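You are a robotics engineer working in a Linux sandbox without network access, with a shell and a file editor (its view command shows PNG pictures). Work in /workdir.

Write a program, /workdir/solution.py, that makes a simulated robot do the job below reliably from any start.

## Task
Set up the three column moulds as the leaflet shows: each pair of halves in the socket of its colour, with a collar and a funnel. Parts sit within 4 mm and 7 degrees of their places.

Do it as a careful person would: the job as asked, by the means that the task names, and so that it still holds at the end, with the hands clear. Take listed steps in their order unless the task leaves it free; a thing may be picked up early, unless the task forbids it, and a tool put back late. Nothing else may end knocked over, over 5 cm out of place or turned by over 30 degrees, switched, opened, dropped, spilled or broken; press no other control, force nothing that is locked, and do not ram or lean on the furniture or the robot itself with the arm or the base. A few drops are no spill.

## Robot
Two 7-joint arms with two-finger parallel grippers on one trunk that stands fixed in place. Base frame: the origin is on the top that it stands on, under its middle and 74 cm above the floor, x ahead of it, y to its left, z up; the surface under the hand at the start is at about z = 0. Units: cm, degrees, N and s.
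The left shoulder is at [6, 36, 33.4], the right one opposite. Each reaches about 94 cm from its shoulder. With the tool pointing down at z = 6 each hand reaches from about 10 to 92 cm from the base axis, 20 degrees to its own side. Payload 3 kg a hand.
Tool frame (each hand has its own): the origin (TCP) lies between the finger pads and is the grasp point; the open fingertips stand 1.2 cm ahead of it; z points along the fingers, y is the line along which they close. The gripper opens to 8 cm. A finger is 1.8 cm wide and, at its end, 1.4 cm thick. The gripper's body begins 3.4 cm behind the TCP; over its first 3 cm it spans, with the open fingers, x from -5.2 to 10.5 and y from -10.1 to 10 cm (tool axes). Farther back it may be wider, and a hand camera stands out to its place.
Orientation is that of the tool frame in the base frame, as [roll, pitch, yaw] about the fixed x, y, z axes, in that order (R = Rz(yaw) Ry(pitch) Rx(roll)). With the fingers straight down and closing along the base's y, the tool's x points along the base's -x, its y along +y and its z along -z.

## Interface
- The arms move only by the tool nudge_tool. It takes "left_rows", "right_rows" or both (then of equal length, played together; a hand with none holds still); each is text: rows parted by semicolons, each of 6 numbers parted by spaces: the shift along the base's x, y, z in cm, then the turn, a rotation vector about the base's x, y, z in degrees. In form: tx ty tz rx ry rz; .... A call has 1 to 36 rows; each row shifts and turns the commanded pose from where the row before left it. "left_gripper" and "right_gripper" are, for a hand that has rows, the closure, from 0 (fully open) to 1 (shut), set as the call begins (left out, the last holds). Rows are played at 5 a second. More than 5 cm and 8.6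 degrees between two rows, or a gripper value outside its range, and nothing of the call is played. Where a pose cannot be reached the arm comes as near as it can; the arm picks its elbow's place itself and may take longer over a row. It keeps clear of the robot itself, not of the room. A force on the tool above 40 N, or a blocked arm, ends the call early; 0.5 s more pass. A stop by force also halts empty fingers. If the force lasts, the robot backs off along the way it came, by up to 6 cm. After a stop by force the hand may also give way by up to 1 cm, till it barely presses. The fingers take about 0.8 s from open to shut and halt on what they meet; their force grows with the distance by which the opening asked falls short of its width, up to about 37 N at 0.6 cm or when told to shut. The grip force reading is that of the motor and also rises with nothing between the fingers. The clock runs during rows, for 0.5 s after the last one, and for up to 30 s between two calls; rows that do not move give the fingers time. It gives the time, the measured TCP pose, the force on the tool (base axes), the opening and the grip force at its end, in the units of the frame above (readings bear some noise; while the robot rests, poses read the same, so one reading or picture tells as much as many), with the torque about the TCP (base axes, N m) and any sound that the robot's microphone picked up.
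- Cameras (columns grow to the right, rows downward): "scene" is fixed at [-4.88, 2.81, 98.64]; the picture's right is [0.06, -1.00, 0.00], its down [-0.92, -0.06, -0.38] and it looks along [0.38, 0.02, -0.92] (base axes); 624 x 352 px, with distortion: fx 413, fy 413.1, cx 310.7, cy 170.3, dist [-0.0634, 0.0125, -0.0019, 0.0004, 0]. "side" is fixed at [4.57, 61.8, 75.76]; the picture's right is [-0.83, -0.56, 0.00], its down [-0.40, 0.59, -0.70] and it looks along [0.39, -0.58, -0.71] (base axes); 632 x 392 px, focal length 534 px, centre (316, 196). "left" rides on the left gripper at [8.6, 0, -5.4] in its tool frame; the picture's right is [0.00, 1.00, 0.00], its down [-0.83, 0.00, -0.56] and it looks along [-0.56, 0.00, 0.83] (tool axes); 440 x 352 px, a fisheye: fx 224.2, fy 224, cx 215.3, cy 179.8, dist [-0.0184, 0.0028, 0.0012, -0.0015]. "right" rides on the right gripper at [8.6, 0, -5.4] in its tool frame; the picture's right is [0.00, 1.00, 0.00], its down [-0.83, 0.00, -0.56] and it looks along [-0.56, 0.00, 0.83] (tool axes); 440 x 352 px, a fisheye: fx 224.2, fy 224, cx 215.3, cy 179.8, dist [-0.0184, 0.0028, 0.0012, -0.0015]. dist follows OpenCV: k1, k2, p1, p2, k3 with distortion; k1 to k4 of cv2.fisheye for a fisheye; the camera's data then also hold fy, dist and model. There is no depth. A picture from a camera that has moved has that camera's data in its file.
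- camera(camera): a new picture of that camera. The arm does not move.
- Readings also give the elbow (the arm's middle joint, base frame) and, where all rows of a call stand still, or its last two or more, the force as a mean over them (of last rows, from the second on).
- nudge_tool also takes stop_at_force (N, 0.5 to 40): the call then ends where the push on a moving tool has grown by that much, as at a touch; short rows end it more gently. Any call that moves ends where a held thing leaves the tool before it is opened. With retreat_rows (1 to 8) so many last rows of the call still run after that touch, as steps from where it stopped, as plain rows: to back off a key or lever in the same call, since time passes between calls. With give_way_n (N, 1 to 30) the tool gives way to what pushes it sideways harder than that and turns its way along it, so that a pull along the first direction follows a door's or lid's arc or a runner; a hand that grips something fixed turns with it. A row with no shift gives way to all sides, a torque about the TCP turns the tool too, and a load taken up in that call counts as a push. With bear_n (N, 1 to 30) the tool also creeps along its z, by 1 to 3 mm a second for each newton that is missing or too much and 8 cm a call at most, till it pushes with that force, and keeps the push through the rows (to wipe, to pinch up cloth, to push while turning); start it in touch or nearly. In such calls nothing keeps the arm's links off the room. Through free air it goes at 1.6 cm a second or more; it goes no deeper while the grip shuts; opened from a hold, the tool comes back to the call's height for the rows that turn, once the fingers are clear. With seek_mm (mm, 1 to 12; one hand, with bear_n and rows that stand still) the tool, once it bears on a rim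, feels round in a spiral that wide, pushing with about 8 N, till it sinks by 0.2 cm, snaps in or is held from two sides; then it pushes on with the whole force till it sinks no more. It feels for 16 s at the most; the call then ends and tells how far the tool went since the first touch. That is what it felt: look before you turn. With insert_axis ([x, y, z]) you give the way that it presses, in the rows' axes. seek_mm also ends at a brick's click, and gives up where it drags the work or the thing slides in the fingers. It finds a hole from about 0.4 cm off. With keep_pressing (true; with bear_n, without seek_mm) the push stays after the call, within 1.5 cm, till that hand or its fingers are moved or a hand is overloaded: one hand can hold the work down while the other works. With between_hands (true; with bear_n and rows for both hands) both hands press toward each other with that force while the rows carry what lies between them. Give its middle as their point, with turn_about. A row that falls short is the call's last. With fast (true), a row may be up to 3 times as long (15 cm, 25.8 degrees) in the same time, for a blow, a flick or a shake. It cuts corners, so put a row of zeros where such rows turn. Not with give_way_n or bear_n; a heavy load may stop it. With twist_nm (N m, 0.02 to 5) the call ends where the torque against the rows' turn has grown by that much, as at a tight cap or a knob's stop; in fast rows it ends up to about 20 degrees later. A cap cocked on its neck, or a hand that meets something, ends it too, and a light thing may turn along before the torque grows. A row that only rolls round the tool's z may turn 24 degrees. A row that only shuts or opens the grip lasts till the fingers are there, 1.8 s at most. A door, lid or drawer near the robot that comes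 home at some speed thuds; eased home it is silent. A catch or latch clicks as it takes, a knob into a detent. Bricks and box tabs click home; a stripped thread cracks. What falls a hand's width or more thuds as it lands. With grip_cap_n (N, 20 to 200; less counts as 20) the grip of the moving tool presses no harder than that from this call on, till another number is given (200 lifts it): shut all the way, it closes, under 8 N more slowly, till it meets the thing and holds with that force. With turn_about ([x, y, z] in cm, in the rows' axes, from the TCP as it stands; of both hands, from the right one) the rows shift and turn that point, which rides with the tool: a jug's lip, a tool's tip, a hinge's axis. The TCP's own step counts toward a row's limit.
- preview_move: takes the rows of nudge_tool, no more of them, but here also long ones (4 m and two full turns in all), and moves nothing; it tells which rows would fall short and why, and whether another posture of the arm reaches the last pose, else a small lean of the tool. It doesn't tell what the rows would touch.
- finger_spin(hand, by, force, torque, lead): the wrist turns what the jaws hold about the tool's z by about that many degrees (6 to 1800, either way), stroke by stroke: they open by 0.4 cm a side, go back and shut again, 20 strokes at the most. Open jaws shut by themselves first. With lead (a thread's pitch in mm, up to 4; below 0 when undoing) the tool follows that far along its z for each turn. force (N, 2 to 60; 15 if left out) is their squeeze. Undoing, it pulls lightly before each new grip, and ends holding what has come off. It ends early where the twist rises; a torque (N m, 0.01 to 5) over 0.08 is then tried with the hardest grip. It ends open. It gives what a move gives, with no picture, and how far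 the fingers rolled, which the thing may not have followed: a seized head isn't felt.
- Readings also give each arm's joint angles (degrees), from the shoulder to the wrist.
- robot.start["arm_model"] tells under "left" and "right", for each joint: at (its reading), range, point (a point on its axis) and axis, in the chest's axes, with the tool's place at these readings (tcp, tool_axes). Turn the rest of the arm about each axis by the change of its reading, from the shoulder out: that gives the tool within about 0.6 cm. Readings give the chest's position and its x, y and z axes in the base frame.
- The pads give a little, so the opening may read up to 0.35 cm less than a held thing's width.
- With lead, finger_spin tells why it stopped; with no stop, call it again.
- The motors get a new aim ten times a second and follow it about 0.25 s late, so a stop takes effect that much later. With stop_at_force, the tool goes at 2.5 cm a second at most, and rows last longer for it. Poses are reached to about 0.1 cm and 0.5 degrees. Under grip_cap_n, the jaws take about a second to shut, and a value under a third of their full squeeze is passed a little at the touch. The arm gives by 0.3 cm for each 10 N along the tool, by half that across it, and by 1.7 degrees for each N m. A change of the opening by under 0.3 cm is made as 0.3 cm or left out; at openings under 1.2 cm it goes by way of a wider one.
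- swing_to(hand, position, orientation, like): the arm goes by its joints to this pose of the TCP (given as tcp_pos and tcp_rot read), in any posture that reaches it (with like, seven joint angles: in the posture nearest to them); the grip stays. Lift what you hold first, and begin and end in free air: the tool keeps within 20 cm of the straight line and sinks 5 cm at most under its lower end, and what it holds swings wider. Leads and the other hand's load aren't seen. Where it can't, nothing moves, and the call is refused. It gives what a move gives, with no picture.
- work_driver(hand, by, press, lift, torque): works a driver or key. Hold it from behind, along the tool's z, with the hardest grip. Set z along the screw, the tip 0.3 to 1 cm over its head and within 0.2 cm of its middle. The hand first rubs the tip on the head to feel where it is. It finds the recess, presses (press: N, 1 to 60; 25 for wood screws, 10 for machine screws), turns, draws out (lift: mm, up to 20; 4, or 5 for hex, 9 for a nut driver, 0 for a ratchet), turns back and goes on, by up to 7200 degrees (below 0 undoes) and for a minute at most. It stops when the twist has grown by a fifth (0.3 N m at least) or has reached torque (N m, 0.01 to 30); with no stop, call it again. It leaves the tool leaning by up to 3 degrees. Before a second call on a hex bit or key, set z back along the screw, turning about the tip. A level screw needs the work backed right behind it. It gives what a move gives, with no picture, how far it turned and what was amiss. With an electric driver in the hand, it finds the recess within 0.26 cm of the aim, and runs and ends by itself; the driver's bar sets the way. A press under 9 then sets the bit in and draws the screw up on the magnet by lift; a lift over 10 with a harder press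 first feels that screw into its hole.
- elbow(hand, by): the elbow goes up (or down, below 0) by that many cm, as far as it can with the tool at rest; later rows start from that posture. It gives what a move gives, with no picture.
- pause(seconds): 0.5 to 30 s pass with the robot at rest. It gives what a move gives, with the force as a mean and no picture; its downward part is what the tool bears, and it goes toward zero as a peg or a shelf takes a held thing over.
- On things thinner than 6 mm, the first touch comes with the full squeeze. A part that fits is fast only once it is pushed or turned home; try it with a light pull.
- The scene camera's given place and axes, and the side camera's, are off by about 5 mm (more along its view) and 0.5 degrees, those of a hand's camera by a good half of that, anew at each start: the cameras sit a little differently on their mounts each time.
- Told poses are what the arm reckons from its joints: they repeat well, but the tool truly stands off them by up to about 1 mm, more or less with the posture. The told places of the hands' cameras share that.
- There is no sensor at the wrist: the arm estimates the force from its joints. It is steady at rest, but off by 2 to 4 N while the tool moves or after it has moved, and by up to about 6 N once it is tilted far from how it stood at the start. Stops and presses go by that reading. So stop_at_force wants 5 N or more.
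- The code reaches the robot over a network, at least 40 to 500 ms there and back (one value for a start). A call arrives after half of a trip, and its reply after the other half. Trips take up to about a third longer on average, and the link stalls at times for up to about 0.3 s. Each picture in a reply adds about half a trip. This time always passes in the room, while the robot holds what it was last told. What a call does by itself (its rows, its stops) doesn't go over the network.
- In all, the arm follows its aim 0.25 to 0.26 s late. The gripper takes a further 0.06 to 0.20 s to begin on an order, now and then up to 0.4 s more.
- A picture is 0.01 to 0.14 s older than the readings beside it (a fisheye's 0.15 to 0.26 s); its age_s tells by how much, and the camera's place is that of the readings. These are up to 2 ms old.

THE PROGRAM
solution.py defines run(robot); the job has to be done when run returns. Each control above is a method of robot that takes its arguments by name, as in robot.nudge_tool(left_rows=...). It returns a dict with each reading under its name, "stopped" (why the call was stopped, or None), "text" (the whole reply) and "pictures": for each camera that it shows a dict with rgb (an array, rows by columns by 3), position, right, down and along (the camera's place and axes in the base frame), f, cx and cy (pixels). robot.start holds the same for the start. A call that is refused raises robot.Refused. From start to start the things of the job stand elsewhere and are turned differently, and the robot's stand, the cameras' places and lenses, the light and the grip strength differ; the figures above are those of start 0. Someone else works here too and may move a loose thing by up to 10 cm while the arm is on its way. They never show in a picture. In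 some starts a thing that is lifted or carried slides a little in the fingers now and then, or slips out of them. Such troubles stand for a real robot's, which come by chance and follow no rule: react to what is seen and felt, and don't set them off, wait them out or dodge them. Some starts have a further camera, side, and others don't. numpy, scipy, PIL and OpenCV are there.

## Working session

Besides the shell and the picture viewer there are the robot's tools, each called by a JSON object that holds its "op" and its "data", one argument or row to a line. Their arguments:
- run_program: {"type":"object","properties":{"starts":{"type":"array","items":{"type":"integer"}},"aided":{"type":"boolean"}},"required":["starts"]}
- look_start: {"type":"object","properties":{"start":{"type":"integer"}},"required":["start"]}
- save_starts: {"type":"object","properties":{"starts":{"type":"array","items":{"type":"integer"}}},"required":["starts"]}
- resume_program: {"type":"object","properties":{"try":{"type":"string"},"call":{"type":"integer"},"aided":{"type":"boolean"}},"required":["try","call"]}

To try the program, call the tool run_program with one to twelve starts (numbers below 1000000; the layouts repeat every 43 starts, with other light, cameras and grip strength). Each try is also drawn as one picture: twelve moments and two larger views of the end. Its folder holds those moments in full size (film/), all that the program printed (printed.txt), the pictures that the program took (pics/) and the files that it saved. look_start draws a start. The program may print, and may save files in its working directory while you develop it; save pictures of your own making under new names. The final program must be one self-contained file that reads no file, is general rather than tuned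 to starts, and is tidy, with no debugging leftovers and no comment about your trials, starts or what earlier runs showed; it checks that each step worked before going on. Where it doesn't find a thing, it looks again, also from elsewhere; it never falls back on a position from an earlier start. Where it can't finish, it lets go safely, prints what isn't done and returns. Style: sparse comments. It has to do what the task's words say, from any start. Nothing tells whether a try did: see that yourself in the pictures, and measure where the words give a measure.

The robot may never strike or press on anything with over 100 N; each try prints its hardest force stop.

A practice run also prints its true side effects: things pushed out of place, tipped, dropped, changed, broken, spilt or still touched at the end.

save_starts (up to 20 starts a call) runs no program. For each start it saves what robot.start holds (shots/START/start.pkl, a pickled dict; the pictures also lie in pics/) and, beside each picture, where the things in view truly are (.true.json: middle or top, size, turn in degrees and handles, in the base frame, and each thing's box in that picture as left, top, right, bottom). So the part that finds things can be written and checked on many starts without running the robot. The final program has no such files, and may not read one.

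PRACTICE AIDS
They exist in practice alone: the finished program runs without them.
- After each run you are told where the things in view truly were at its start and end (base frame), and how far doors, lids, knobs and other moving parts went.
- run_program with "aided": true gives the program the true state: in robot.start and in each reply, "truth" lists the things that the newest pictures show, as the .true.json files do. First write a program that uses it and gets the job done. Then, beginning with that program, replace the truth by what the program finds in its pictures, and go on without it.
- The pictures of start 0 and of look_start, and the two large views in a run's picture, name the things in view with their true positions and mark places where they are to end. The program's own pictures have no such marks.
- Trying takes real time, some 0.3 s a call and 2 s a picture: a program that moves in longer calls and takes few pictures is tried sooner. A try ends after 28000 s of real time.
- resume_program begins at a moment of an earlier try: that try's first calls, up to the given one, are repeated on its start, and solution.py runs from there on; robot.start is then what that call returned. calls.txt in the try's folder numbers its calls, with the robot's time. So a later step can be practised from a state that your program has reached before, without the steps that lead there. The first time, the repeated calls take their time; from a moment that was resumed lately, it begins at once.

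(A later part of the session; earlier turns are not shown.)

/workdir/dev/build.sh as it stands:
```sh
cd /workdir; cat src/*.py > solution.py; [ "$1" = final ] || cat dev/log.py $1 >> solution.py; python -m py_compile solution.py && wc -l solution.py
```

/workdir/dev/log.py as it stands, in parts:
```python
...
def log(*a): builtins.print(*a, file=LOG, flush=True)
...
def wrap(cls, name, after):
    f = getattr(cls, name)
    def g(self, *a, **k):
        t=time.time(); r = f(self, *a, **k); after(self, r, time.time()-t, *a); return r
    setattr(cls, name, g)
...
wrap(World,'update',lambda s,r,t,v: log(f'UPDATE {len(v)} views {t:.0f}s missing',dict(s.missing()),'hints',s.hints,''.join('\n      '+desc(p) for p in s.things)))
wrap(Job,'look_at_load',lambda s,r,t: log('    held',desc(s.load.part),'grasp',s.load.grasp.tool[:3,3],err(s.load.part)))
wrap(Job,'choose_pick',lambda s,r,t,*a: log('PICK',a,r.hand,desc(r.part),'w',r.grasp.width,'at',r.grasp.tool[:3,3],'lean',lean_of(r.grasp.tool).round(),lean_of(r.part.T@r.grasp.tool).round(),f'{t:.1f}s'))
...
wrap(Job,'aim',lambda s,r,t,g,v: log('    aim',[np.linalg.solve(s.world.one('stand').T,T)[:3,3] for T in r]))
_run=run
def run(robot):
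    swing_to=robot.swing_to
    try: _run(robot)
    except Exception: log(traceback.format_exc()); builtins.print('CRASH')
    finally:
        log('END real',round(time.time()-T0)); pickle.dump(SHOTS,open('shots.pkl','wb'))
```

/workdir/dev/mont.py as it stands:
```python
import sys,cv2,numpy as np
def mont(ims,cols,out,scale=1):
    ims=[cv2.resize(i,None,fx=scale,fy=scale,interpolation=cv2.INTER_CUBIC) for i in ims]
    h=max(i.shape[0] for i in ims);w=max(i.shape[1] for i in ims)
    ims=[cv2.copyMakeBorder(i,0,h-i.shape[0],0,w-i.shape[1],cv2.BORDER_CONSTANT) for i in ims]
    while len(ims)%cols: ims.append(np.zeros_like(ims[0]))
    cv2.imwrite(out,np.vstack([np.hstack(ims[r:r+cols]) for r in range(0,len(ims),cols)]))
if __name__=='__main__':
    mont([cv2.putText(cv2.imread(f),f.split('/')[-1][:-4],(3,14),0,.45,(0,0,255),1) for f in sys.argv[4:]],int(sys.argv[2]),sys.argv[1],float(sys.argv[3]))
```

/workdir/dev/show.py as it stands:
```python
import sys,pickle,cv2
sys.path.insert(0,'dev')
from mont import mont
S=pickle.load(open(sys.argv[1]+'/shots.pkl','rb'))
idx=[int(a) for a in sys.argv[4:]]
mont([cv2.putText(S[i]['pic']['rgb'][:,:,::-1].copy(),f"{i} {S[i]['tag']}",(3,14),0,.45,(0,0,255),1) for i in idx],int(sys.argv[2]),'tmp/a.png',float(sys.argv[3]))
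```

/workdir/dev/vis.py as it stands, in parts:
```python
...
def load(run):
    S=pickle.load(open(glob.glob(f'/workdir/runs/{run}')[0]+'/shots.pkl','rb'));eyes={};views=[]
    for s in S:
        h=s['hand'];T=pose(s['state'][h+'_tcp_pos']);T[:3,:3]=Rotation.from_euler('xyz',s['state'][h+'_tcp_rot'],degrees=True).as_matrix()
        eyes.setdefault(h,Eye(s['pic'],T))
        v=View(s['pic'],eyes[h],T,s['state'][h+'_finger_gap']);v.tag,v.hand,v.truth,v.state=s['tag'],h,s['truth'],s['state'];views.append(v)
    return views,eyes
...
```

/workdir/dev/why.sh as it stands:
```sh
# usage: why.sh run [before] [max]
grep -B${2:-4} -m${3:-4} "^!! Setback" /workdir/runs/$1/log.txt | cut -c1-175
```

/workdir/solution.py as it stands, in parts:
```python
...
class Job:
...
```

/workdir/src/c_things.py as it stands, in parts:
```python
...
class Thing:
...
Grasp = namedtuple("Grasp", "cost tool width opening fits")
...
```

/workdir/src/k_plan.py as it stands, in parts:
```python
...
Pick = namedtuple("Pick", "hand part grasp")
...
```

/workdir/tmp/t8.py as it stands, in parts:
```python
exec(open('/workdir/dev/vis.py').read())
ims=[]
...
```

```bash
cd /workdir && python - <<'EOF'
p='dev/log.py'; s=open(p).read()
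s=s.replace("_run=run\n",'''STATES=[]
def snap(cls,name):
    f=getattr(cls,name)
    def g(s,*a):
        w=s.world; L=s.load
        STATES.append(dict(name=name,args=a,shot=len(SHOTS),things=[(t.kind,t.colour,t.T,t.seat,t.score) for t in w.things],state={k:v for k,v in s.body.state.items() if k not in('pictures','truth','text')},
            eyes={h:e.T for h,e in s.eyes.items()},hand=s.hand,shunned=list(s.shunned),origin=s.origin,jams=s.jams,load=L and (L.hand,(L.part.kind,L.part.colour,L.part.T),tuple(L.grasp))))
        log(f'state {len(STATES)-1}')
        return f(s,*a)
    setattr(cls,name,g)
for n in('choose_pick','choose_goal','recover'): snap(Job,n)
_run=run
''')
s=s.replace("pickle.dump(SHOTS,open('shots.pkl','wb'))","pickle.dump(SHOTS,open('shots.pkl','wb')); pickle.dump(STATES,open('states.pkl','wb'))")
s=s.replace("wrap(Job,'look_at_load',lambda s,r,t:","wrap(Job,'look_at_load',lambda s,r,t,*a:")
open(p,'w').write(s)
p='dev/vis.py'; s=open(p).read()
s+='''
def restore(run,i,pictures=True):
    """A Job as it was at a logged state."""
    S=pickle.load(open(glob.glob(f'/workdir/runs/{run}')[0]+'/states.pkl','rb'))[i]
    class R: start=S['state']
    job=Job(R); views=[]
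    if pictures:
        views,eyes=load(run)
        for h in S['eyes']: eyes[h].T=S['eyes'][h]
        job.eyes=eyes
    for k,c,T,seat,score in S['things']:
        t=Thing(k,c,T); t.seat,t.score=seat,score; job.world.things.append(t)
    job.world.overview=views[:16]; job.hand,job.shunned,job.origin,job.jams=S['hand'],S['shunned'],S['origin'],S['jams']
    if S['load']:
        job.load=Pick(S['load'][0],Thing(*S['load'][1]),Grasp(*S['load'][2])); job.world.held=job.load.part
    return job,views,S
'''
open(p,'w').write(s)
EOF
cat > dev/sum.sh <<'EOF'
# usage: sum.sh NNN
for d in /workdir/runs/$1_*; do echo "== $(basename $d) picks $(grep -c ^PICK $d/log.txt) $(grep ^END $d/log.txt)"; grep -E "^!!|Error|HOP OFF" $d/log.txt | cut -c1-130 | uniq -c | head -${2:-12}; done
EOF
sh dev/build.sh
```

```text
1827 solution.py
```

{"op": "run_program", "data": {
  "starts": [12,19,32,26,15,5],
  "aided": true
}}

```text
start 12: the program ran to its end; ended at 1069 s after 744 calls; force stops 0; side effects: none; picture: runs/014_start12/film.png
truly, at the start (base frame, cm): column stand middle [27.9, -1.8, 1.7], turned -5.0 degrees; green column half middle [21.9, 31.1, 6.3], turned -90.0 degrees; green column half middle [27.5, 23.9, 6.3], turned -90.0 degrees; column collar middle [21.6, -20.2, 2.4], turned -98.0 degrees; pouring funnel middle [18.8, -35.0, 1.8], turned -179.0 degrees; yellow column half middle [21.9, 23.9, 6.3], turned 90.0 degrees; yellow column half middle [21.9, 18.9, 5.5], turned 5.0 degrees; column collar middle [28.2, -21.0, 2.4], turned -98.0 degrees; pouring funnel middle [27.2, -28.4, 2.6], turned 82.0 degrees; purple column half middle [27.5, 31.1, 6.3], turned 90.0 degrees; purple column half middle [33.1, 23.9, 6.3], turned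 90.0 degrees; column collar middle [38.8, -19.7, 1.8], turned -79.0 degrees; pouring funnel middle [33.7, -29.3, 2.6], turned 82.0 degrees; masking tape middle [61.5, -44.0, 1.3], turned 90.0 degrees; column mould leaflet middle [53.7, 3.3, 13.3], turned -89.0 degrees; ball of twine middle [63.0, 49.0, 3.5], turned 120.0 degrees
truly, at the end (base frame, cm): column stand middle [27.9, -1.8, 1.7], turned -5.0 degrees; green column half middle [19.5, -0.2, 6.7], turned -5.0 degrees; green column half middle [19.3, -2.0, 6.7], turned 175.0 degrees; column collar middle [19.4, -1.1, 11.2], turned 175.0 degrees; pouring funnel middle [18.8, -35.0, 1.8], turned -179.0 degrees; yellow column half middle [28.0, -0.9, 6.7], turned -5.0 degrees; yellow column half middle [27.9, -2.7, 6.7], turned 175.0 degrees; column collar middle [27.9, -1.8, 11.2], turned -5.0 degrees; pouring funnel middle [28.0, -1.8, 13.2], turned -160.0 degrees; purple column half middle [36.5, -1.7, 6.7], turned -5.0 degrees; purple column half middle [36.3, -3.5, 6.7], turned 175.0 degrees; column collar middle [36.4, -2.6, 11.2], turned 176.0 degrees; pouring funnel middle [19.4, -1.1, 13.2], turned 76.0 degrees
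Setback: the yellow half is not where it was
Setback: the yellow socket is not as it was
Setback: the collar is not where it was
Setback: the left hand did not get there: it fell short
Setback: the left hand did not get there: it fell short
Setback: the left hand did not get there: it fell short

start 19: the program ran to its end; ended at 549 s after 369 calls; force stops 0; side effects: none; picture: runs/014_start19/film.png
truly, at the start (base frame, cm): column stand middle [25.6, -1.2, 1.7], turned -29.0 degrees; green column half middle [21.9, 31.1, 6.3], turned -90.0 degrees; green column half middle [27.5, 23.9, 6.3], turned -90.0 degrees; column collar middle [21.9, -19.9, 2.4], turned -90.0 degrees; pouring funnel middle [22.1, -34.0, 1.7], turned -177.0 degrees; yellow column half middle [37.2, 26.3, 5.5], turned 86.0 degrees; yellow column half middle [33.1, 31.1, 6.3], turned -90.0 degrees; column collar middle [28.5, -19.9, 2.4], turned -90.0 degrees; pouring funnel middle [28.5, -27.3, 2.6], turned 90.0 degrees; purple column half middle [27.5, 31.1, 6.3], turned 90.0 degrees; purple column half middle [33.1, 23.9, 6.3], turned 90.0 degrees; column collar middle [35.1, -19.9, 2.4], turned -90.0 degrees; pouring funnel middle [35.1, -27.3, 2.6], turned 90.0 degrees; column mould leaflet middle [53.3, 2.9, 13.3], turned -89.0 degrees; funnel holder middle [28.5, -23.5, 0.8], turned -90.0 degrees; ball of twine middle [63.0, 49.0, 3.5], turned 120.0 degrees
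truly, at the end (base frame, cm): column stand middle [25.6, -1.2, 1.7], turned -29.0 degrees; green column half middle [34.0, 10.0, 0.9], turned -120.0 degrees; green column half middle [18.6, 3.6, 6.7], turned -29.0 degrees; column collar middle [21.9, -19.9, 2.4], turned -90.0 degrees; pouring funnel middle [22.1, -34.0, 1.7], turned -177.0 degrees; yellow column half middle [37.2, 26.3, 5.5], turned 86.0 degrees; yellow column half middle [33.1, 31.1, 6.3], turned -90.0 degrees; column collar middle [28.5, -19.9, 2.4], turned -90.0 degrees; pouring funnel middle [28.5, -27.3, 2.6], turned 90.0 degrees; purple column half middle [27.5, 31.1, 6.3], turned 90.0 degrees; purple column half middle [33.1, 23.9, 6.3], turned 90.0 degrees; column collar middle [35.1, -19.9, 2.4], turned -90.0 degrees; pouring funnel middle [35.1, -27.3, 2.6], turned 90.0 degrees
Setback: the right arm was stopped: stopped (right hand): the held thing left the tool; the commanded pose is 
Setback: the left hand did not get there: stopped in row 1 (left hand): the held thing left the tool; the comm
Setback: the left hand did not get there: stopped in row 4 (left hand): the held thing left the tool; the comm
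Not done: the green column's halves
Not done: the yellow column's halves
Not done: the purple column's halves

start 32: the program ran to its end; ended at 3055 s after 1127 calls; force stops 0; side effects: none; picture: runs/014_start32/film.png
truly, at the start (base frame, cm): column stand middle [21.7, -0.9, 1.7], turned -3.0 degrees; green column half middle [21.9, 36.1, 6.3], turned -90.0 degrees; green column half middle [27.5, 28.9, 6.3], turned -90.0 degrees; column collar middle [21.9, -14.9, 2.4], turned -90.0 degrees; pouring funnel middle [19.3, -29.9, 1.8], turned 160.0 degrees; yellow column half middle [21.9, 28.9, 6.3], turned 90.0 degrees; yellow column half middle [33.1, 36.1, 6.3], turned -90.0 degrees; column collar middle [28.5, -14.9, 2.4], turned -90.0 degrees; pouring funnel middle [28.5, -22.3, 2.6], turned 90.0 degrees; purple column half middle [27.5, 36.1, 6.3], turned 90.0 degrees; purple column half middle [33.1, 28.9, 6.3], turned 90.0 degrees; column collar middle [35.1, -14.9, 2.4], turned -90.0 degrees; pouring funnel middle [35.1, -22.3, 2.6], turned 90.0 degrees; column mould leaflet middle [53.1, 1.1, 13.3], turned -89.0 degrees; funnel holder middle [28.5, -18.5, 0.8], turned -90.0 degrees; ball of twine middle [63.0, 54.0, 3.5], turned 120.0 degrees
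truly, at the end (base frame, cm): column stand middle [21.7, -0.9, 1.7], turned -3.0 degrees; green column half middle [13.2, -1.3, 6.7], turned 176.0 degrees; green column half middle [13.3, 0.5, 6.7], turned -4.0 degrees; column collar middle [21.9, -14.9, 2.4], turned -90.0 degrees; pouring funnel middle [19.3, -29.9, 1.8], turned 160.0 degrees; yellow column half middle [21.7, -0.1, 6.7], turned -3.0 degrees; yellow column half middle [21.6, -1.9, 6.7], turned 177.0 degrees; column collar middle [21.6, -1.0, 11.2], turned 177.0 degrees; pouring funnel middle [28.5, -22.3, 2.6], turned 90.0 degrees; purple column half middle [30.2, -0.6, 6.7], turned -3.0 degrees; purple column half middle [30.1, -2.4, 6.7], turned 177.0 degrees; column collar middle [13.3, -0.4, 11.2], turned -4.0 degrees; pouring funnel middle [35.1, -22.3, 2.6], turned 90.0 degrees
Setback: the funnel is not where it was
Setback: no half is to be seen for the green column
Setback: no half is to be seen for the yellow column
Setback: no half is to be seen for the green column
Setback: no half is to be seen for the yellow column
Setback: no half is to be seen for the green column
CRASH

start 26: the program ran to its end; ended at 1043 s after 649 calls; force stops 0; side effects: none; picture: runs/014_start26/film.png
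truly, at the start (base frame, cm): column stand middle [26.7, 8.2, 1.7], turned -92.0 degrees; green column half middle [26.9, 36.1, 6.3], turned -90.0 degrees; green column half middle [32.5, 28.9, 6.3], turned -90.0 degrees; column collar middle [25.9, -12.1, 2.4], turned -146.0 degrees; pouring funnel middle [23.5, -30.2, 1.8], turned -44.0 degrees; yellow column half middle [26.9, 28.9, 6.3], turned 90.0 degrees; yellow column half middle [38.1, 36.1, 6.3], turned -90.0 degrees; column collar middle [33.5, -14.9, 2.4], turned -90.0 degrees; pouring funnel middle [33.5, -22.3, 2.6], turned 90.0 degrees; purple column half middle [32.5, 36.1, 6.3], turned 90.0 degrees; purple column half middle [38.1, 28.9, 6.3], turned 90.0 degrees; column collar middle [40.1, -14.9, 2.4], turned -90.0 degrees; pouring funnel middle [40.1, -22.3, 2.6], turned 90.0 degrees; ball of twine middle [68.0, 54.0, 3.5], turned 120.0 degrees; column mould leaflet middle [56.3, 11.2, 13.3], turned -89.0 degrees; shell holder middle [32.5, 32.5, 1.4], turned -90.0 degrees
truly, at the end (base frame, cm): column stand middle [26.7, 8.2, 1.7], turned -92.0 degrees; green column half middle [26.2, 16.7, 6.7], turned 88.0 degrees; green column half middle [28.0, 16.7, 6.7], turned -92.0 degrees; column collar middle [26.3, -0.3, 11.2], turned -92.0 degrees; pouring funnel middle [26.3, -0.3, 13.2], turned -155.0 degrees; yellow column half middle [25.9, 8.2, 6.7], turned 88.0 degrees; yellow column half middle [27.7, 8.2, 6.7], turned -92.0 degrees; column collar middle [26.8, 8.2, 11.2], turned -92.0 degrees; pouring funnel middle [27.1, 16.7, 13.2], turned 158.0 degrees; purple column half middle [25.5, -0.2, 6.7], turned 88.0 degrees; purple column half middle [27.3, -0.3, 6.7], turned -92.0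 degrees; column collar middle [27.1, 16.7, 11.2], turned -92.0 degrees; pouring funnel middle [26.8, 8.2, 13.2], turned -127.0 degrees
Setback: the right hand did not get there: stopped in row 5 (right hand): the held thing left the tool; the co
Setback: the yellow socket is not as it was
Setback: the right hand did not get there: it fell short
All three moulds are set up.

start 15: the program ran to its end; ended at 3569 s after 1167 calls; force stops 0; side effects: none; picture: runs/014_start15/film.png
truly, at the start (base frame, cm): column stand middle [29.2, 11.9, 1.7], turned -70.0 degrees; green column half middle [21.9, 41.1, 6.3], turned -90.0 degrees; green column half middle [27.5, 33.9, 6.3], turned -90.0 degrees; column collar middle [17.5, -11.8, 1.9], turned -90.0 degrees; pouring funnel middle [20.8, -25.1, 1.8], turned -31.0 degrees; yellow column half middle [21.9, 33.9, 6.3], turned 90.0 degrees; yellow column half middle [33.1, 41.1, 6.3], turned -90.0 degrees; column collar middle [28.5, -9.9, 2.4], turned -90.0 degrees; pouring funnel middle [28.5, -17.3, 2.6], turned 90.0 degrees; purple column half middle [27.5, 41.1, 6.3], turned 90.0 degrees; purple column half middle [33.1, 33.9, 6.3], turned 90.0 degrees; column collar middle [34.8, -8.2, 2.4], turned 94.0 degrees; pouring funnel middle [35.1, -17.3, 2.6], turned 90.0 degrees; column mould leaflet middle [53.5, 6.3, 13.3], turned -85.0 degrees; ball of twine middle [63.0, 59.0, 3.5], turned 120.0 degrees; shell holder middle [27.5, 37.5, 1.4], turned -90.0 degrees
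truly, at the end (base frame, cm): column stand middle [29.2, 11.9, 1.7], turned -70.0 degrees; green column half middle [44.1, -32.3, 5.5], turned 31.0 degrees; green column half middle [27.2, 20.2, 6.7], turned -70.0 degrees; column collar middle [17.5, -11.8, 1.9], turned -90.0 degrees; pouring funnel middle [20.8, -25.1, 1.8], turned -31.0 degrees; yellow column half middle [21.9, 33.9, 6.3], turned 90.0 degrees; yellow column half middle [33.1, 41.1, 6.3], turned -90.0 degrees; column collar middle [28.5, -9.9, 2.4], turned -90.0 degrees; pouring funnel middle [28.5, -17.3, 2.6], turned 90.0 degrees; purple column half middle [27.5, 41.1, 6.3], turned 90.0 degrees; purple column half middle [33.1, 33.9, 6.3], turned 90.0 degrees; column collar middle [34.8, -8.2, 2.4], turned 94.0 degrees; pouring funnel middle [35.1, -17.3, 2.6], turned 90.0 degrees
Setback: the green half is not where it was
Setback: the purple half is not where it was
Setback: the green half is not where it was
Setback: the green socket is not as it was
Setback: the purple half is not where it was
Not done: the green column's halves

start 5: the program ran to its end; ended at 866 s after 583 calls; force stops 0; side effects: none; picture: runs/014_start5/film.png
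truly, at the start (base frame, cm): column stand middle [28.4, 0.8, 1.7], turned 16.0 degrees; green column half middle [26.9, 26.1, 6.3], turned -90.0 degrees; green column half middle [32.5, 18.9, 6.3], turned -90.0 degrees; column collar middle [26.9, -24.9, 2.4], turned -90.0 degrees; pouring funnel middle [25.3, -40.2, 1.7], turned 83.0 degrees; yellow column half middle [26.9, 18.9, 6.3], turned 90.0 degrees; yellow column half middle [38.1, 26.1, 6.3], turned -90.0 degrees; column collar middle [33.5, -24.9, 2.4], turned -90.0 degrees; pouring funnel middle [33.5, -32.3, 2.6], turned 90.0 degrees; purple column half middle [32.5, 26.1, 6.3], turned 90.0 degrees; purple column half middle [38.1, 18.9, 6.3], turned 90.0 degrees; column collar middle [40.1, -24.9, 2.4], turned -90.0 degrees; pouring funnel middle [40.1, -32.3, 2.6], turned 90.0 degrees; column mould leaflet middle [57.1, -8.9, 13.3], turned -95.0 degrees; ball of twine middle [68.0, 44.0, 3.5], turned 120.0 degrees; funnel holder middle [33.5, -28.5, 0.8], turned -90.0 degrees
truly, at the end (base frame, cm): column stand middle [28.4, 0.8, 1.7], turned 16.0 degrees; green column half middle [20.1, -0.8, 6.7], turned 16.0 degrees; green column half middle [20.6, -2.5, 6.7], turned -164.0 degrees; column collar middle [28.4, 0.7, 11.2], turned 16.0 degrees; pouring funnel middle [36.6, 3.1, 13.2], turned 78.0 degrees; yellow column half middle [28.2, 1.6, 6.7], turned 16.0 degrees; yellow column half middle [28.7, -0.1, 6.7], turned -164.0 degrees; column collar middle [20.3, -1.6, 11.2], turned -163.0 degrees; pouring funnel middle [20.4, -1.7, 13.2], turned 102.0 degrees; purple column half middle [36.4, 4.1, 6.7], turned 16.0 degrees; purple column half middle [36.9, 2.3, 6.7], turned -164.0 degrees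; column collar middle [36.6, 3.2, 11.2], turned 16.0 degrees; pouring funnel middle [28.5, 0.7, 13.2], turned 75.0 degrees
Setback: the right hand did not get there: stopped in row 4 (right hand): the held thing left the tool; the co
Setback: the yellow socket is not as it was
All three moulds are set up.
```

```bash
cd /workdir && sh dev/sum.sh 014 14
```

```text
== 014_start12 picks 25 END real 1264
      1   HOP OFF [ 37.3  -1.5   9.1 119.5 -50.   32.8 -79.7] [ 13.82  -1.71  32.27 119.64 -49.48  32.26 -79.58]
      1 !! Setback: the yellow half is not where it was
      1 !! Setback: the yellow socket is not as it was
      1 !! Setback: the collar is not where it was
     12 !! Setback: the left hand did not get there: it fell short
      1 !! Not done: the purple column's funnel
== 014_start15 picks 10 END real 4205
      1   HOP OFF [ 13.7   0.4  50.5 140.1  -0.7  39.7   4.8] [ -6.72   0.75  70.87 140.03  -1.11  39.73   5.  ]
      1 !! Setback: the green half is not where it was
      1   HOP OFF [ 119.8  -55.6  -59.8  169.   -54.1   61.5 -191. ] [ 110.11  -45.79  -48.99  170.42  -43.02   52.46 -199.  ]
      1 !! Setback: the purple half is not where it was
      1   HOP OFF [112.3   0.1 -40.9 118.1  -4.8  61.7 -62.9] [ 94.58   0.06 -23.23 118.08  -4.68  61.73 -62.8 ]
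      1 !! Setback: the green half is not where it was
      1   HOP OFF [ 118.1  -55.5  -60.   168.7  -54.3   61.8 -192.9] [ 108.27  -45.92  -49.41  170.3   -43.35   52.63 -201.  ]
      1 !! Setback: the green socket is not as it was
      1   HOP OFF [-26.6   8.2  96.3 127.6 -16.2  71.   50.5] [-10.4   -3.77  77.82 127.85  -5.01  69.23  41.43]
      1 !! Setback: the purple half is not where it was
      1 !! Not done: the green column's halves
      1 !! Not done: the yellow column's halves
      1 !! Not done: the purple column's halves
      1 !! Not done: the green column's collar
== 014_start19 picks 11 END real 573
      1 !! Setback: the right arm was stopped: stopped (right hand): the held thing left the tool; the commanded pose is now the measured 
      1 !! Setback: the left hand did not get there: stopped in row 1 (left hand): the held thing left the tool; the commanded pose is now
      1 !! Setback: the left hand did not get there: stopped in row 4 (left hand): the held thing left the tool; the commanded pose is now
      1 !! Not done: the green column's halves
      1 !! Not done: the yellow column's halves
      1 !! Not done: the purple column's halves
      1 !! Not done: the green column's collar
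      1 !! Not done: the yellow column's collar
      1 !! Not done: the purple column's collar
      1 !! Not done: the green column's funnel
      1 !! Not done: the yellow column's funnel
      1 !! Not done: the purple column's funnel
== 014_start26 picks 17 END real 1159
      1 !! Setback: the right hand did not get there: stopped in row 5 (right hand): the held thing left the tool; the commanded pose is n
      1 !! Setback: the yellow socket is not as it was
      1   HOP OFF [  -7.7  -17.   -19.1  158.4 -152.8  -28.2   95.5] [   6.64  -18.49  -29.79  157.19 -161.89  -26.96  106.96]
      1 !! Setback: the right hand did not get there: it fell short
      1 !! All three moulds are set up.
== 014_start32 picks 9 END real 3603
      1   HOP OFF [ 37.3  -1.6   9.  119.8 -50.9  32.3 -78.7] [ 13.78  -1.81  32.31 119.73 -49.43  32.17 -79.54]
      1 !! Setback: the funnel is not where it was
      1   HOP OFF [106.7   2.6 -39.9 115.8  -8.6  50.4 -64.6] [ 94.16   2.15 -27.1  115.83  -9.8   50.49 -63.69]
      1 !! Setback: no half is to be seen for the green column
      1 !! Setback: no half is to be seen for the yellow column
      1   HOP OFF [  61.7    2.3   11.3  113.1    0.9   50.8 -167.7] [  45.59    2.45   27.66  113.28   -0.22   50.71 -166.95]
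      1 !! Setback: no half is to be seen for the green column
      1 !! Setback: no half is to be seen for the yellow column
      1   HOP OFF [  61.9   -0.2   11.7  114.7   -4.3   63.  -159.1] [  48.85   -0.34   24.64  114.77   -4.4    63.   -159.2 ]
      1 !! Setback: no half is to be seen for the green column
      1 !! Setback: no half is to be seen for the yellow column
      1 !! Not done: the yellow column's halves
      1 !! Not done: the purple column's halves
      1 !! Not done: the green column's collar
== 014_start5 picks 14 END real 994
      1 !! Setback: the right hand did not get there: stopped in row 4 (right hand): the held thing left the tool; the commanded pose is n
      1 !! Setback: the yellow socket is not as it was
      1 !! All three moulds are set up.
```

```bash
cd /workdir && sh dev/why.sh 014_start12 6 4 | cut -c1-260; grep -m2 -A3 "MOVE FAILED" runs/014_start12/log.txt | cut -c1-500
```

```text
  shot 78 look_at_load<g t501.3 left [28.22, -21.14, 17.08] gap 4.25
    held collar [ 28.24 -21.27  15.82] yaw 82.3 tilt 1.3 s0.69  grasp [0.1  0.03 1.27] ERR [ 0.04 -0.17 -0.08] y0.3 true tilt 0
state 15
GOAL yellow [27.95 -1.79 11.2 ] tilt 0.0 lean 1.0 0.0s
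  shot 79 look_at_load<g t505.8 left [28.06, -1.74, 17.15] gap 4.25
    held collar [28.1  -1.79 15.97] yaw -4.9 tilt 0.6 s0.71  grasp [-0.03  0.05  1.18] ERR [-0.1  -0.09 -0.03] y0.1 true tilt 1
!! Setback: the yellow half is not where it was
--
    aim [array([ 0.04,  0.03, 13.2 ]), array([ 0.04,  0.03, 13.2 ])]
  feel [28.17, -1.73, 16.85] F[1.1, 1.3, 0.1] gap 4.51 margin 25  left [-0.03 -0.06  0.04]
  shot 110 look_at_load<g t664.9 left [28.15, -1.73, 16.85] gap 4.51
    held funnel [28.   -1.77 15.01] yaw -5.0 tilt 0.7 s0.63  grasp [0.17 0.05 1.83] ERR [ 0.   -0.07 -0.09] y0.0 true tilt 0
    follow 2  stand [27.91 -1.85 -0.01] yaw -5.0 tilt 0.0 s0.94  ERR [ 0.01 -0.05  0.  ] y0.0 true tilt 0
    track 2 FAILED yellow half [28.04 -0.92  6.68] yaw -4.9 tilt 0.1 s0.53 yellow [  0.19 128.41] ERR [ 0.04 -0.02 -0.02] y0.1 true tilt 0
!! Setback: the yellow socket is not as it was
--
  shot 120 put_down<work t725.4 left [31.87, 12.12, 22.16] gap 5.7
    follow 2  funnel [31.98 12.08  2.25] yaw 118.9 tilt 0.0 s0.59  ERR [-0.02  0.18 -0.05] y0.0 true tilt 0
state 26
PICK ('collar', 'purple') left collar [33.76 41.73  3.84] yaw -83.1 tilt 33.5 s0.58  w 4.3 at [0.  0.  0.6] lean 0.0 33.0 0.3s
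  grip 5.2 [33.89, 42.04, 22.02] F[0.0, -1.1, 1.5] gap 5.22 margin 17  0.1
  shot 121 pick_up<work t732.5 left [33.89, 42.04, 22.03] gap 5.22
!! Setback: the collar is not where it was
--
left_moment: [-0.02, 0.13, 0.19]
left_finger_gap: 5.33
left_grasp_force: 0.1
left_joint angles: [34.8, 53.3, 53.6, 92.6, -40.5, 42.5, -36.6]
left_elbow: [25.4, 14.4, 48.41]
left hand o
!! Setback: the left hand did not get there: it fell short
  MOVE FAILED [18.88, -35.95, 16.73] F[1.1, 0.3, 1.2] gap 5.33 margin 46  (array([-0.  ,  0.  , -8.95]), array([-0.09, -0.16, -0.1 ])) [ 34.8  53.3  53.6  92.6 -40.5  42.5 -36.6] time_s: 880.5
left_tcp_pos: [18.88, -35.95, 16.73]
left_tcp_rot: [175.2, 17.7, 44.4]
left_ft_force: [1.1, 0.3, 1.2]
--
  MOVE FAILED [18.88, -35.99, 16.49] F[0.6, 1.0, -0.6] gap 5.4 margin 45  (array([-0.06,  0.01, -8.96]), array([-0.03, -0.26, -0.26])) [ 35.2  54.3  53.4  90.6 -34.2  44.7 -42.9] time_s: 896.5
left_tcp_pos: [18.88, -35.99, 16.49]
left_tcp_rot: [179.0, 19.5, 43.5]
left_ft_force: [0.6, 1.0, -0.6]
```

```bash
cd /workdir && ls -l --time-style=full-iso runs/014_*/log.txt solution.py | awk '{print $7,$9}'; grep -m1 -A22 "MOVE FAILED" runs/014_start12/log.txt | cut -c1-300 | tail -12; tail -5 runs/014_start12/calls.txt | cut -c1-200; grep -n "yellow half is not" -B30 runs/014_start12/log.txt | grep -E "track|follow" | cut -c1-170 | tail; ls runs/014_start12
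```

```text
04:34:08.910284956 runs/014_start12/log.txt
05:23:29.038393147 runs/014_start15/log.txt
04:22:37.860729878 runs/014_start19/log.txt
04:32:44.202281860 runs/014_start26/log.txt
05:13:07.618370434 runs/014_start32/log.txt
04:29:38.550275075 runs/014_start5/log.txt
04:12:37.486237756 solution.py
state 31
  grip 8 [23.02, -35.92, 29.99] F[0.2, -0.3, 0.9] gap 7.99 margin 36  0.1
  shot 143 scan<survey t887.5 left [23.02, -35.92, 29.99] gap 7.99
UPDATE 1 views 0s missing {} hints [] 
      stand [27.87 -1.84 -0.02] yaw -5.1 tilt 0.0 s0.93 
      leaflet [53.97  3.22  0.  ] yaw -89.4 tilt 0.0 s0.70 
      tray [ 27.71 -24.7   -0.  ] yaw 81.9 tilt 0.0 s0.87 
      rack [27.5  27.5  -0.01] yaw 89.9 tilt 0.0 s0.85 
      funnel [ 18.85 -35.     1.75] yaw -88.5 tilt 60.9 s0.80 
      green half [19.32 -2.    6.67] yaw 175.1 tilt 0.1 s0.71 green
      green half [19.47 -0.29  6.67] yaw -5.7 tilt 0.1 s0.67 green
      yellow half [27.97 -0.85  6.68] yaw -5.1 tilt 0.1 s0.53 yellow
740 1060.4 s pause
741 1060.5 s camera
742 1064.3 s swing_to
743 1066.1 s swing_to
744 1069.0 s swing_to
294-    track 2  green half [19.55 -0.22  6.7 ] yaw -5.4 tilt 0.1 s0.67 green [  0.62 159.26] ERR [ 0.05 -0.02 -0.  ] y-0.4 true tilt 0
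299-    follow 2  stand [27.95 -1.78  0.01] yaw -5.0 tilt 0.0 s0.91  ERR [0.05 0.02 0.  ] y0.0 true tilt 0
300-    track 2  green half [19.43 -1.95  6.7 ] yaw 175.0 tilt 0.0 s0.71 green [ 0.45 24.8 ] ERR [ 0.03  0.05 -0.  ] y0.0 true tilt 0
301-    track 2  green half [19.55 -0.22  6.69] yaw -5.4 tilt 0.1 s0.67 green [  0.55 140.2 ] ERR [ 0.05 -0.02 -0.01] y-0.4 true tilt 0
307-    follow 2  stand [27.95 -1.79  0.  ] yaw -4.9 tilt 0.0 s0.91  ERR [0.05 0.01 0.  ] y0.1 true tilt 0
308-    follow 2  collar [19.43 -1.08 11.2 ] yaw -5.4 tilt 0.0 s0.65 green ERR [ 0.03  0.02 -0.  ] y-0.4 true tilt 0
313-    follow 1  collar [ 28.23 -21.06   2.4 ] yaw 82.0 tilt 0.0 s0.62  ERR [ 0.03 -0.06 -0.  ] y-0.0 true tilt 0
315-    follow 2  collar [ 28.25 -21.07   2.39] yaw 81.9 tilt 0.0 s0.69  ERR [ 0.05 -0.07 -0.01] y-0.1 true tilt 0
calls.txt
film
film.png
log.txt
pics
printed.txt
shots.pkl
solution.py
states.pkl
```

```bash
cd /workdir && python dev/show.py runs/014_start12 3 1 79 110 121
```

```text
(no output)
```

View /workdir/tmp/a.png

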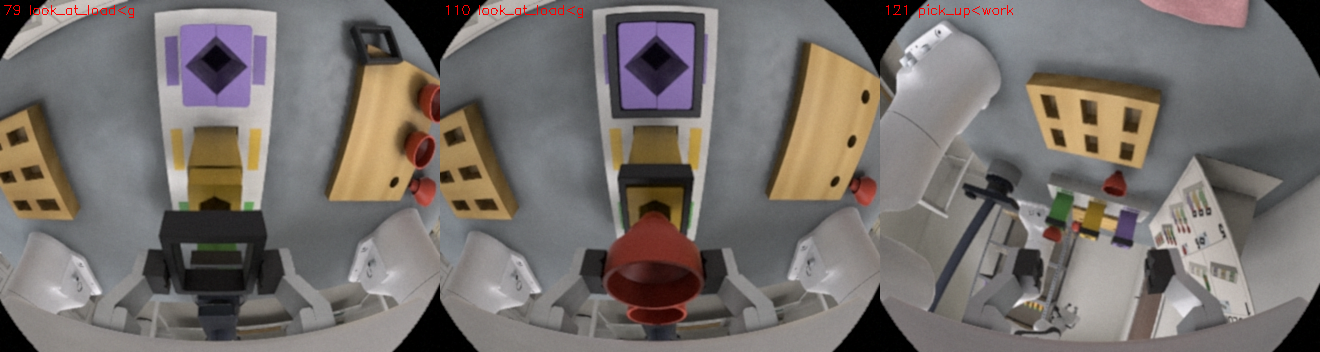

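```bash
cd /workdir && awk '/yellow socket is not/{f=1} f' runs/014_start12/log.txt | grep -E "FAILED|UPDATE|^PICK|^GOAL|collar.*s0|!!" | cut -c1-170 | head -24; echo; echo ==== 19; grep -E "FAILED|UPDATE|^PICK|^GOAL|!!|held" runs/014_start19/log.txt | cut -c1-165 | head -60
```

```text
!! Setback: the yellow socket is not as it was
    track 3  collar [36.38 -2.58 11.18] yaw -4.6 tilt 0.0 s0.64 purple [  0.45 303.35] ERR [-0.02  0.02 -0.02] y-0.6 true tilt 0
    follow 3 FAILED collar [36.38 -2.58 11.18] yaw -4.6 tilt 0.0 s0.44 purple ERR [-0.02  0.02 -0.02] y-0.6 true tilt 0
    track 3  collar [27.89 -1.81 11.18] yaw 174.8 tilt 0.0 s0.69 yellow [  0.73 297.3 ] ERR [-0.01 -0.01 -0.02] y-0.2 true tilt 0
UPDATE 3 views 6s missing {('collar', None): 1} hints [array([36.38, -2.58])] 
      collar [19.38 -1.07 11.18] yaw -5.4 tilt 0.0 s0.65 green
      collar [27.89 -1.81 11.18] yaw 174.8 tilt 0.0 s0.69 yellow
    track 5  collar [27.91 -1.82 11.17] yaw 174.8 tilt 0.0 s0.69 yellow [  0.73 492.34] ERR [ 0.01 -0.02 -0.03] y-0.2 true tilt 0
UPDATE 6 views 7s missing {} hints [] 
      collar [19.39 -1.08 11.18] yaw -5.4 tilt 0.0 s0.65 green
      collar [27.91 -1.82 11.17] yaw 174.8 tilt 0.0 s0.69 yellow
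      collar [33.76 41.73  3.84] yaw -83.1 tilt 33.5 s0.58 
GOAL None [32.   12.    2.25] tilt 0.0 lean 0.0 1.4s
PICK ('collar', 'purple') left collar [33.76 41.73  3.84] yaw -83.1 tilt 33.5 s0.58  w 4.3 at [0.  0.  0.6] lean 0.0 33.0 0.3s
!! Setback: the collar is not where it was
    follow 3 FAILED collar [33.76 41.73  3.84] yaw -83.1 tilt 33.5 s0.04  ERR [ 5.86 43.53 -7.36] y-78.1 true tilt 0
UPDATE 3 views 5s missing {('collar', None): 1} hints [array([62.11, 56.81])] 
      collar [19.39 -1.08 11.18] yaw -5.4 tilt 0.0 s0.65 green
      collar [27.91 -1.82 11.17] yaw 174.8 tilt 0.0 s0.69 yellow
    track 3  collar [27.91 -1.8  11.17] yaw 174.8 tilt 0.0 s0.69 yellow [  0.72 297.9 ] ERR [ 0.01  0.   -0.03] y-0.2 true tilt 0
UPDATE 6 views 11s missing {('collar', None): 1} hints [array([59.18, 56.51])] 
      collar [19.4  -1.08 11.17] yaw -5.4 tilt 0.0 s0.65 green
      collar [27.91 -1.8  11.17] yaw 174.8 tilt 0.0 s0.69 yellow
    track 5  collar [27.91 -1.79 11.17] yaw 174.8 tilt 0.0 s0.69 yellow [  0.68 447.9 ] ERR [ 0.01  0.01 -0.03] y-0.2 true tilt 0

==== 19
UPDATE 16 views 84s missing {} hints [] 
PICK ('half', 'green') right green half [27.49 23.92  6.3 ] yaw -91.7 tilt 0.0 s0.63  w 4.0 at [0.   0.2  5.05] lean 0.0 0.0 5.3s
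    held green half [27.24 23.83 19.79] yaw -89.9 tilt 0.9 s0.82  grasp [-0.01  0.47  5.23] ERR [-0.26  0.03 -0.21] y0.1 true tilt 0
GOAL green [18.57  3.65  6.71] tilt 0.0 lean 1.0 0.1s
    held green half [18.56  3.65 20.02] yaw -28.9 tilt 0.2 s0.81  grasp [-0.01  0.5   5.24] ERR [-0.04 -0.25 -0.18] y0.1 true tilt 1
    held green half [18.6   3.68 11.34] yaw -28.6 tilt 0.3 s0.79  grasp [-0.01  0.52  5.24] ERR [-0.1  -0.22 -0.16] y0.4 true tilt 1
    held green half [18.61  3.72  9.6 ] yaw -28.6 tilt 0.4 s0.79  grasp [-0.01  0.51  5.24] ERR [-0.09 -0.18 -0.2 ] y0.4 true tilt 1
PICK ('half', 'green') right green half [21.84 31.09  6.3 ] yaw -89.4 tilt 0.0 s0.69  w 4.0 at [0.   0.55 5.05] lean 0.0 0.0 2.2s
    held green half [21.61 31.08 20.24] yaw -89.6 tilt 1.0 s0.83  grasp [-0.    0.86  5.19] ERR [-0.19 -0.02 -0.16] y0.4 true tilt 0
GOAL green [17.72  2.07  6.72] tilt 0.0 lean 1.0 0.0s
!! Setback: the right arm was stopped: stopped (right hand): the held thing left the tool; the commanded pose is now the measured one
    follow 3 FAILED green half [21.85 31.09  6.29] yaw -89.6 tilt 0.0 s0.00  ERR [-15.25  20.99   5.39] y5.4 true tilt 90
UPDATE 3 views 4s missing {} hints [] 
PICK ('half', 'green') left green half [37.03 10.09  0.96] yaw -95.1 tilt 90.3 s0.75  w 4.4 at [ 0.  -0.8  2.6] lean 90.0 2.0 1.6s
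  MOVE FAILED [39.68, 9.92, 4.83] F[1.1, -0.2, -0.3] gap 0.0 margin 24 stopped in row 1 (left hand): the held thing left the tool;  (array([-0.01,  0.03, 12.41]), ar
!! Setback: the left hand did not get there: stopped in row 1 (left hand): the held thing left the tool; the commanded pose is now the measured one
UPDATE 3 views 1s missing {} hints [] 
PICK ('half', 'green') left green half [37.13 10.17  0.9 ] yaw -95.6 tilt 90.0 s0.86  w 4.4 at [ 0.  -0.8  2.6] lean 90.0 0.0 1.7s
    held green half [37.02 10.21 16.4 ] yaw -95.4 tilt 89.8 s0.76  grasp [-0.01 -0.78  2.67] ERR [-0.08  0.01  0.  ] y-0.4 true tilt 90
GOAL None [34.  10.   0.9] tilt 90.0 lean 0.0 0.2s
    held green half [33.95 10.   16.31] yaw -119.9 tilt 90.1 s0.72  grasp [-0.01 -0.77  2.66] ERR [-0.05  0.    0.01] y0.1 true tilt 90
PICK ('half', 'green') left green half [34.09  9.95  0.88] yaw -120.3 tilt 89.7 s0.83  w 4.4 at [ 0.  -0.8  2.6] lean 90.0 0.0 3.1s
    held green half [34.    9.91 16.3 ] yaw -120.5 tilt 89.7 s0.75  grasp [-0.01 -0.85  2.64] ERR [ 0.    0.01 -0.  ] y-0.5 true tilt 90
GOAL None [34.  10.   0.9] tilt 90.0 lean 0.0 0.2s
    held green half [33.99 10.01 16.26] yaw -120.0 tilt 90.1 s0.73  grasp [-0.02 -0.84  2.64] ERR [-0.01  0.01  0.06] y0.0 true tilt 90
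PICK ('half', 'green') left green half [34.06  9.93  0.88] yaw -120.0 tilt 89.6 s0.79  w 4.4 at [ 0.  -0.8  2.6] lean 90.0 1.0 2.8s
    held green half [33.97  9.92 16.36] yaw -120.1 tilt 89.6 s0.75  grasp [-0.01 -0.79  2.6 ] ERR [-0.03  0.02  0.06] y-0.1 true tilt 90
GOAL None [34.  10.   0.9] tilt 90.0 lean 0.0 0.2s
    held green half [34.   10.03 16.31] yaw -120.1 tilt 90.0 s0.75  grasp [-0.02 -0.78  2.6 ] ERR [0.   0.03 0.01] y-0.1 true tilt 90
PICK ('half', 'green') left green half [34.01  9.94  0.87] yaw -120.0 tilt 89.6 s0.80  w 4.4 at [ 0.  -0.8  2.6] lean 90.0 1.0 3.0s
    held green half [34.02 10.01 16.41] yaw -119.9 tilt 90.0 s0.77  grasp [-0.02 -0.76  2.55] ERR [0.02 0.01 0.01] y0.1 true tilt 90
GOAL None [34.  10.   0.9] tilt 90.0 lean 0.0 0.2s
    held green half [34.02 10.01 16.41] yaw -119.9 tilt 90.0 s0.77  grasp [-0.02 -0.77  2.55] ERR [0.02 0.01 0.01] y0.1 true tilt 90
PICK ('half', 'green') left green half [34.07  9.95  0.88] yaw -120.4 tilt 89.6 s0.80  w 4.4 at [ 0.  -0.8  2.6] lean 90.0 1.0 3.7s
  MOVE FAILED [36.23, 8.63, 11.54] F[1.3, 0.6, -1.2] gap 0.0 margin 19 stopped in row 4 (left hand): the held thing left the tool;  (array([0.02, 0.03, 5.63]), array
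!! Setback: the left hand did not get there: stopped in row 4 (left hand): the held thing left the tool; the commanded pose is now the measured one
UPDATE 3 views 1s missing {} hints [] 
PICK ('half', 'green') left green half [34.1   9.32  0.9 ] yaw -131.4 tilt 89.7 s0.84  w 4.4 at [ 0.  -0.8  0. ] lean 90.0 0.0 2.9s
    held green half [34.09  9.37 16.39] yaw -131.2 tilt 89.7 s0.79  grasp [-0.02 -0.72 -0.05] ERR [-0.01 -0.03 -0.01] y-0.2 true tilt 90
GOAL None [34.  10.   0.9] tilt 90.0 lean 1.0 0.2s
    held green half [33.98 10.   16.42] yaw -120.2 tilt 90.2 s0.78  grasp [-0.02 -0.72 -0.05] ERR [-0.02 -0.    0.02] y-0.2 true tilt 91
PICK ('half', 'green') left green half [34.02 10.04  0.89] yaw -120.3 tilt 89.6 s0.83  w 4.4 at [ 0.  -0.8  2.6] lean 90.0 0.0 3.6s
    held green half [33.97 10.03 16.39] yaw -120.0 tilt 89.6 s0.77  grasp [-0.02 -0.73  2.66] ERR [-0.03  0.03 -0.01] y0.0 true tilt 90
GOAL None [34.  10.   0.9] tilt 90.0 lean 0.0 0.2s
    held green half [33.97 10.03 16.39] yaw -119.9 tilt 89.6 s0.76  grasp [-0.01 -0.72  2.67] ERR [-0.03  0.03 -0.01] y0.1 true tilt 90
PICK ('half', 'green') left green half [34.1   9.95  0.89] yaw -120.0 tilt 89.6 s0.82  w 4.4 at [ 0.  -0.8  2.6] lean 90.0 0.0 4.1s
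    held green half [34.05  9.96 16.36] yaw -120.4 tilt 89.6 s0.76  grasp [-0.01 -0.81  2.63] ERR [-0.05 -0.04  0.06] y-0.4 true tilt 90
GOAL None [34.  10.   0.9] tilt 90.0 lean 0.0 0.2s
    held green half [34.01  9.98 16.31] yaw -119.9 tilt 90.0 s0.76  grasp [-0.01 -0.8   2.63] ERR [ 0.01 -0.02  0.01] y0.1 true tilt 90
!! Not done: the green column's halves
!! Not done: the yellow column's halves
!! Not done: the purple column's halves
!! Not done: the green column's collar
!! Not done: the yellow column's collar
!! Not done: the purple column's collar
!! Not done: the green column's funnel
!! Not done: the yellow column's funnel
!! Not done: the purple column's funnel
```

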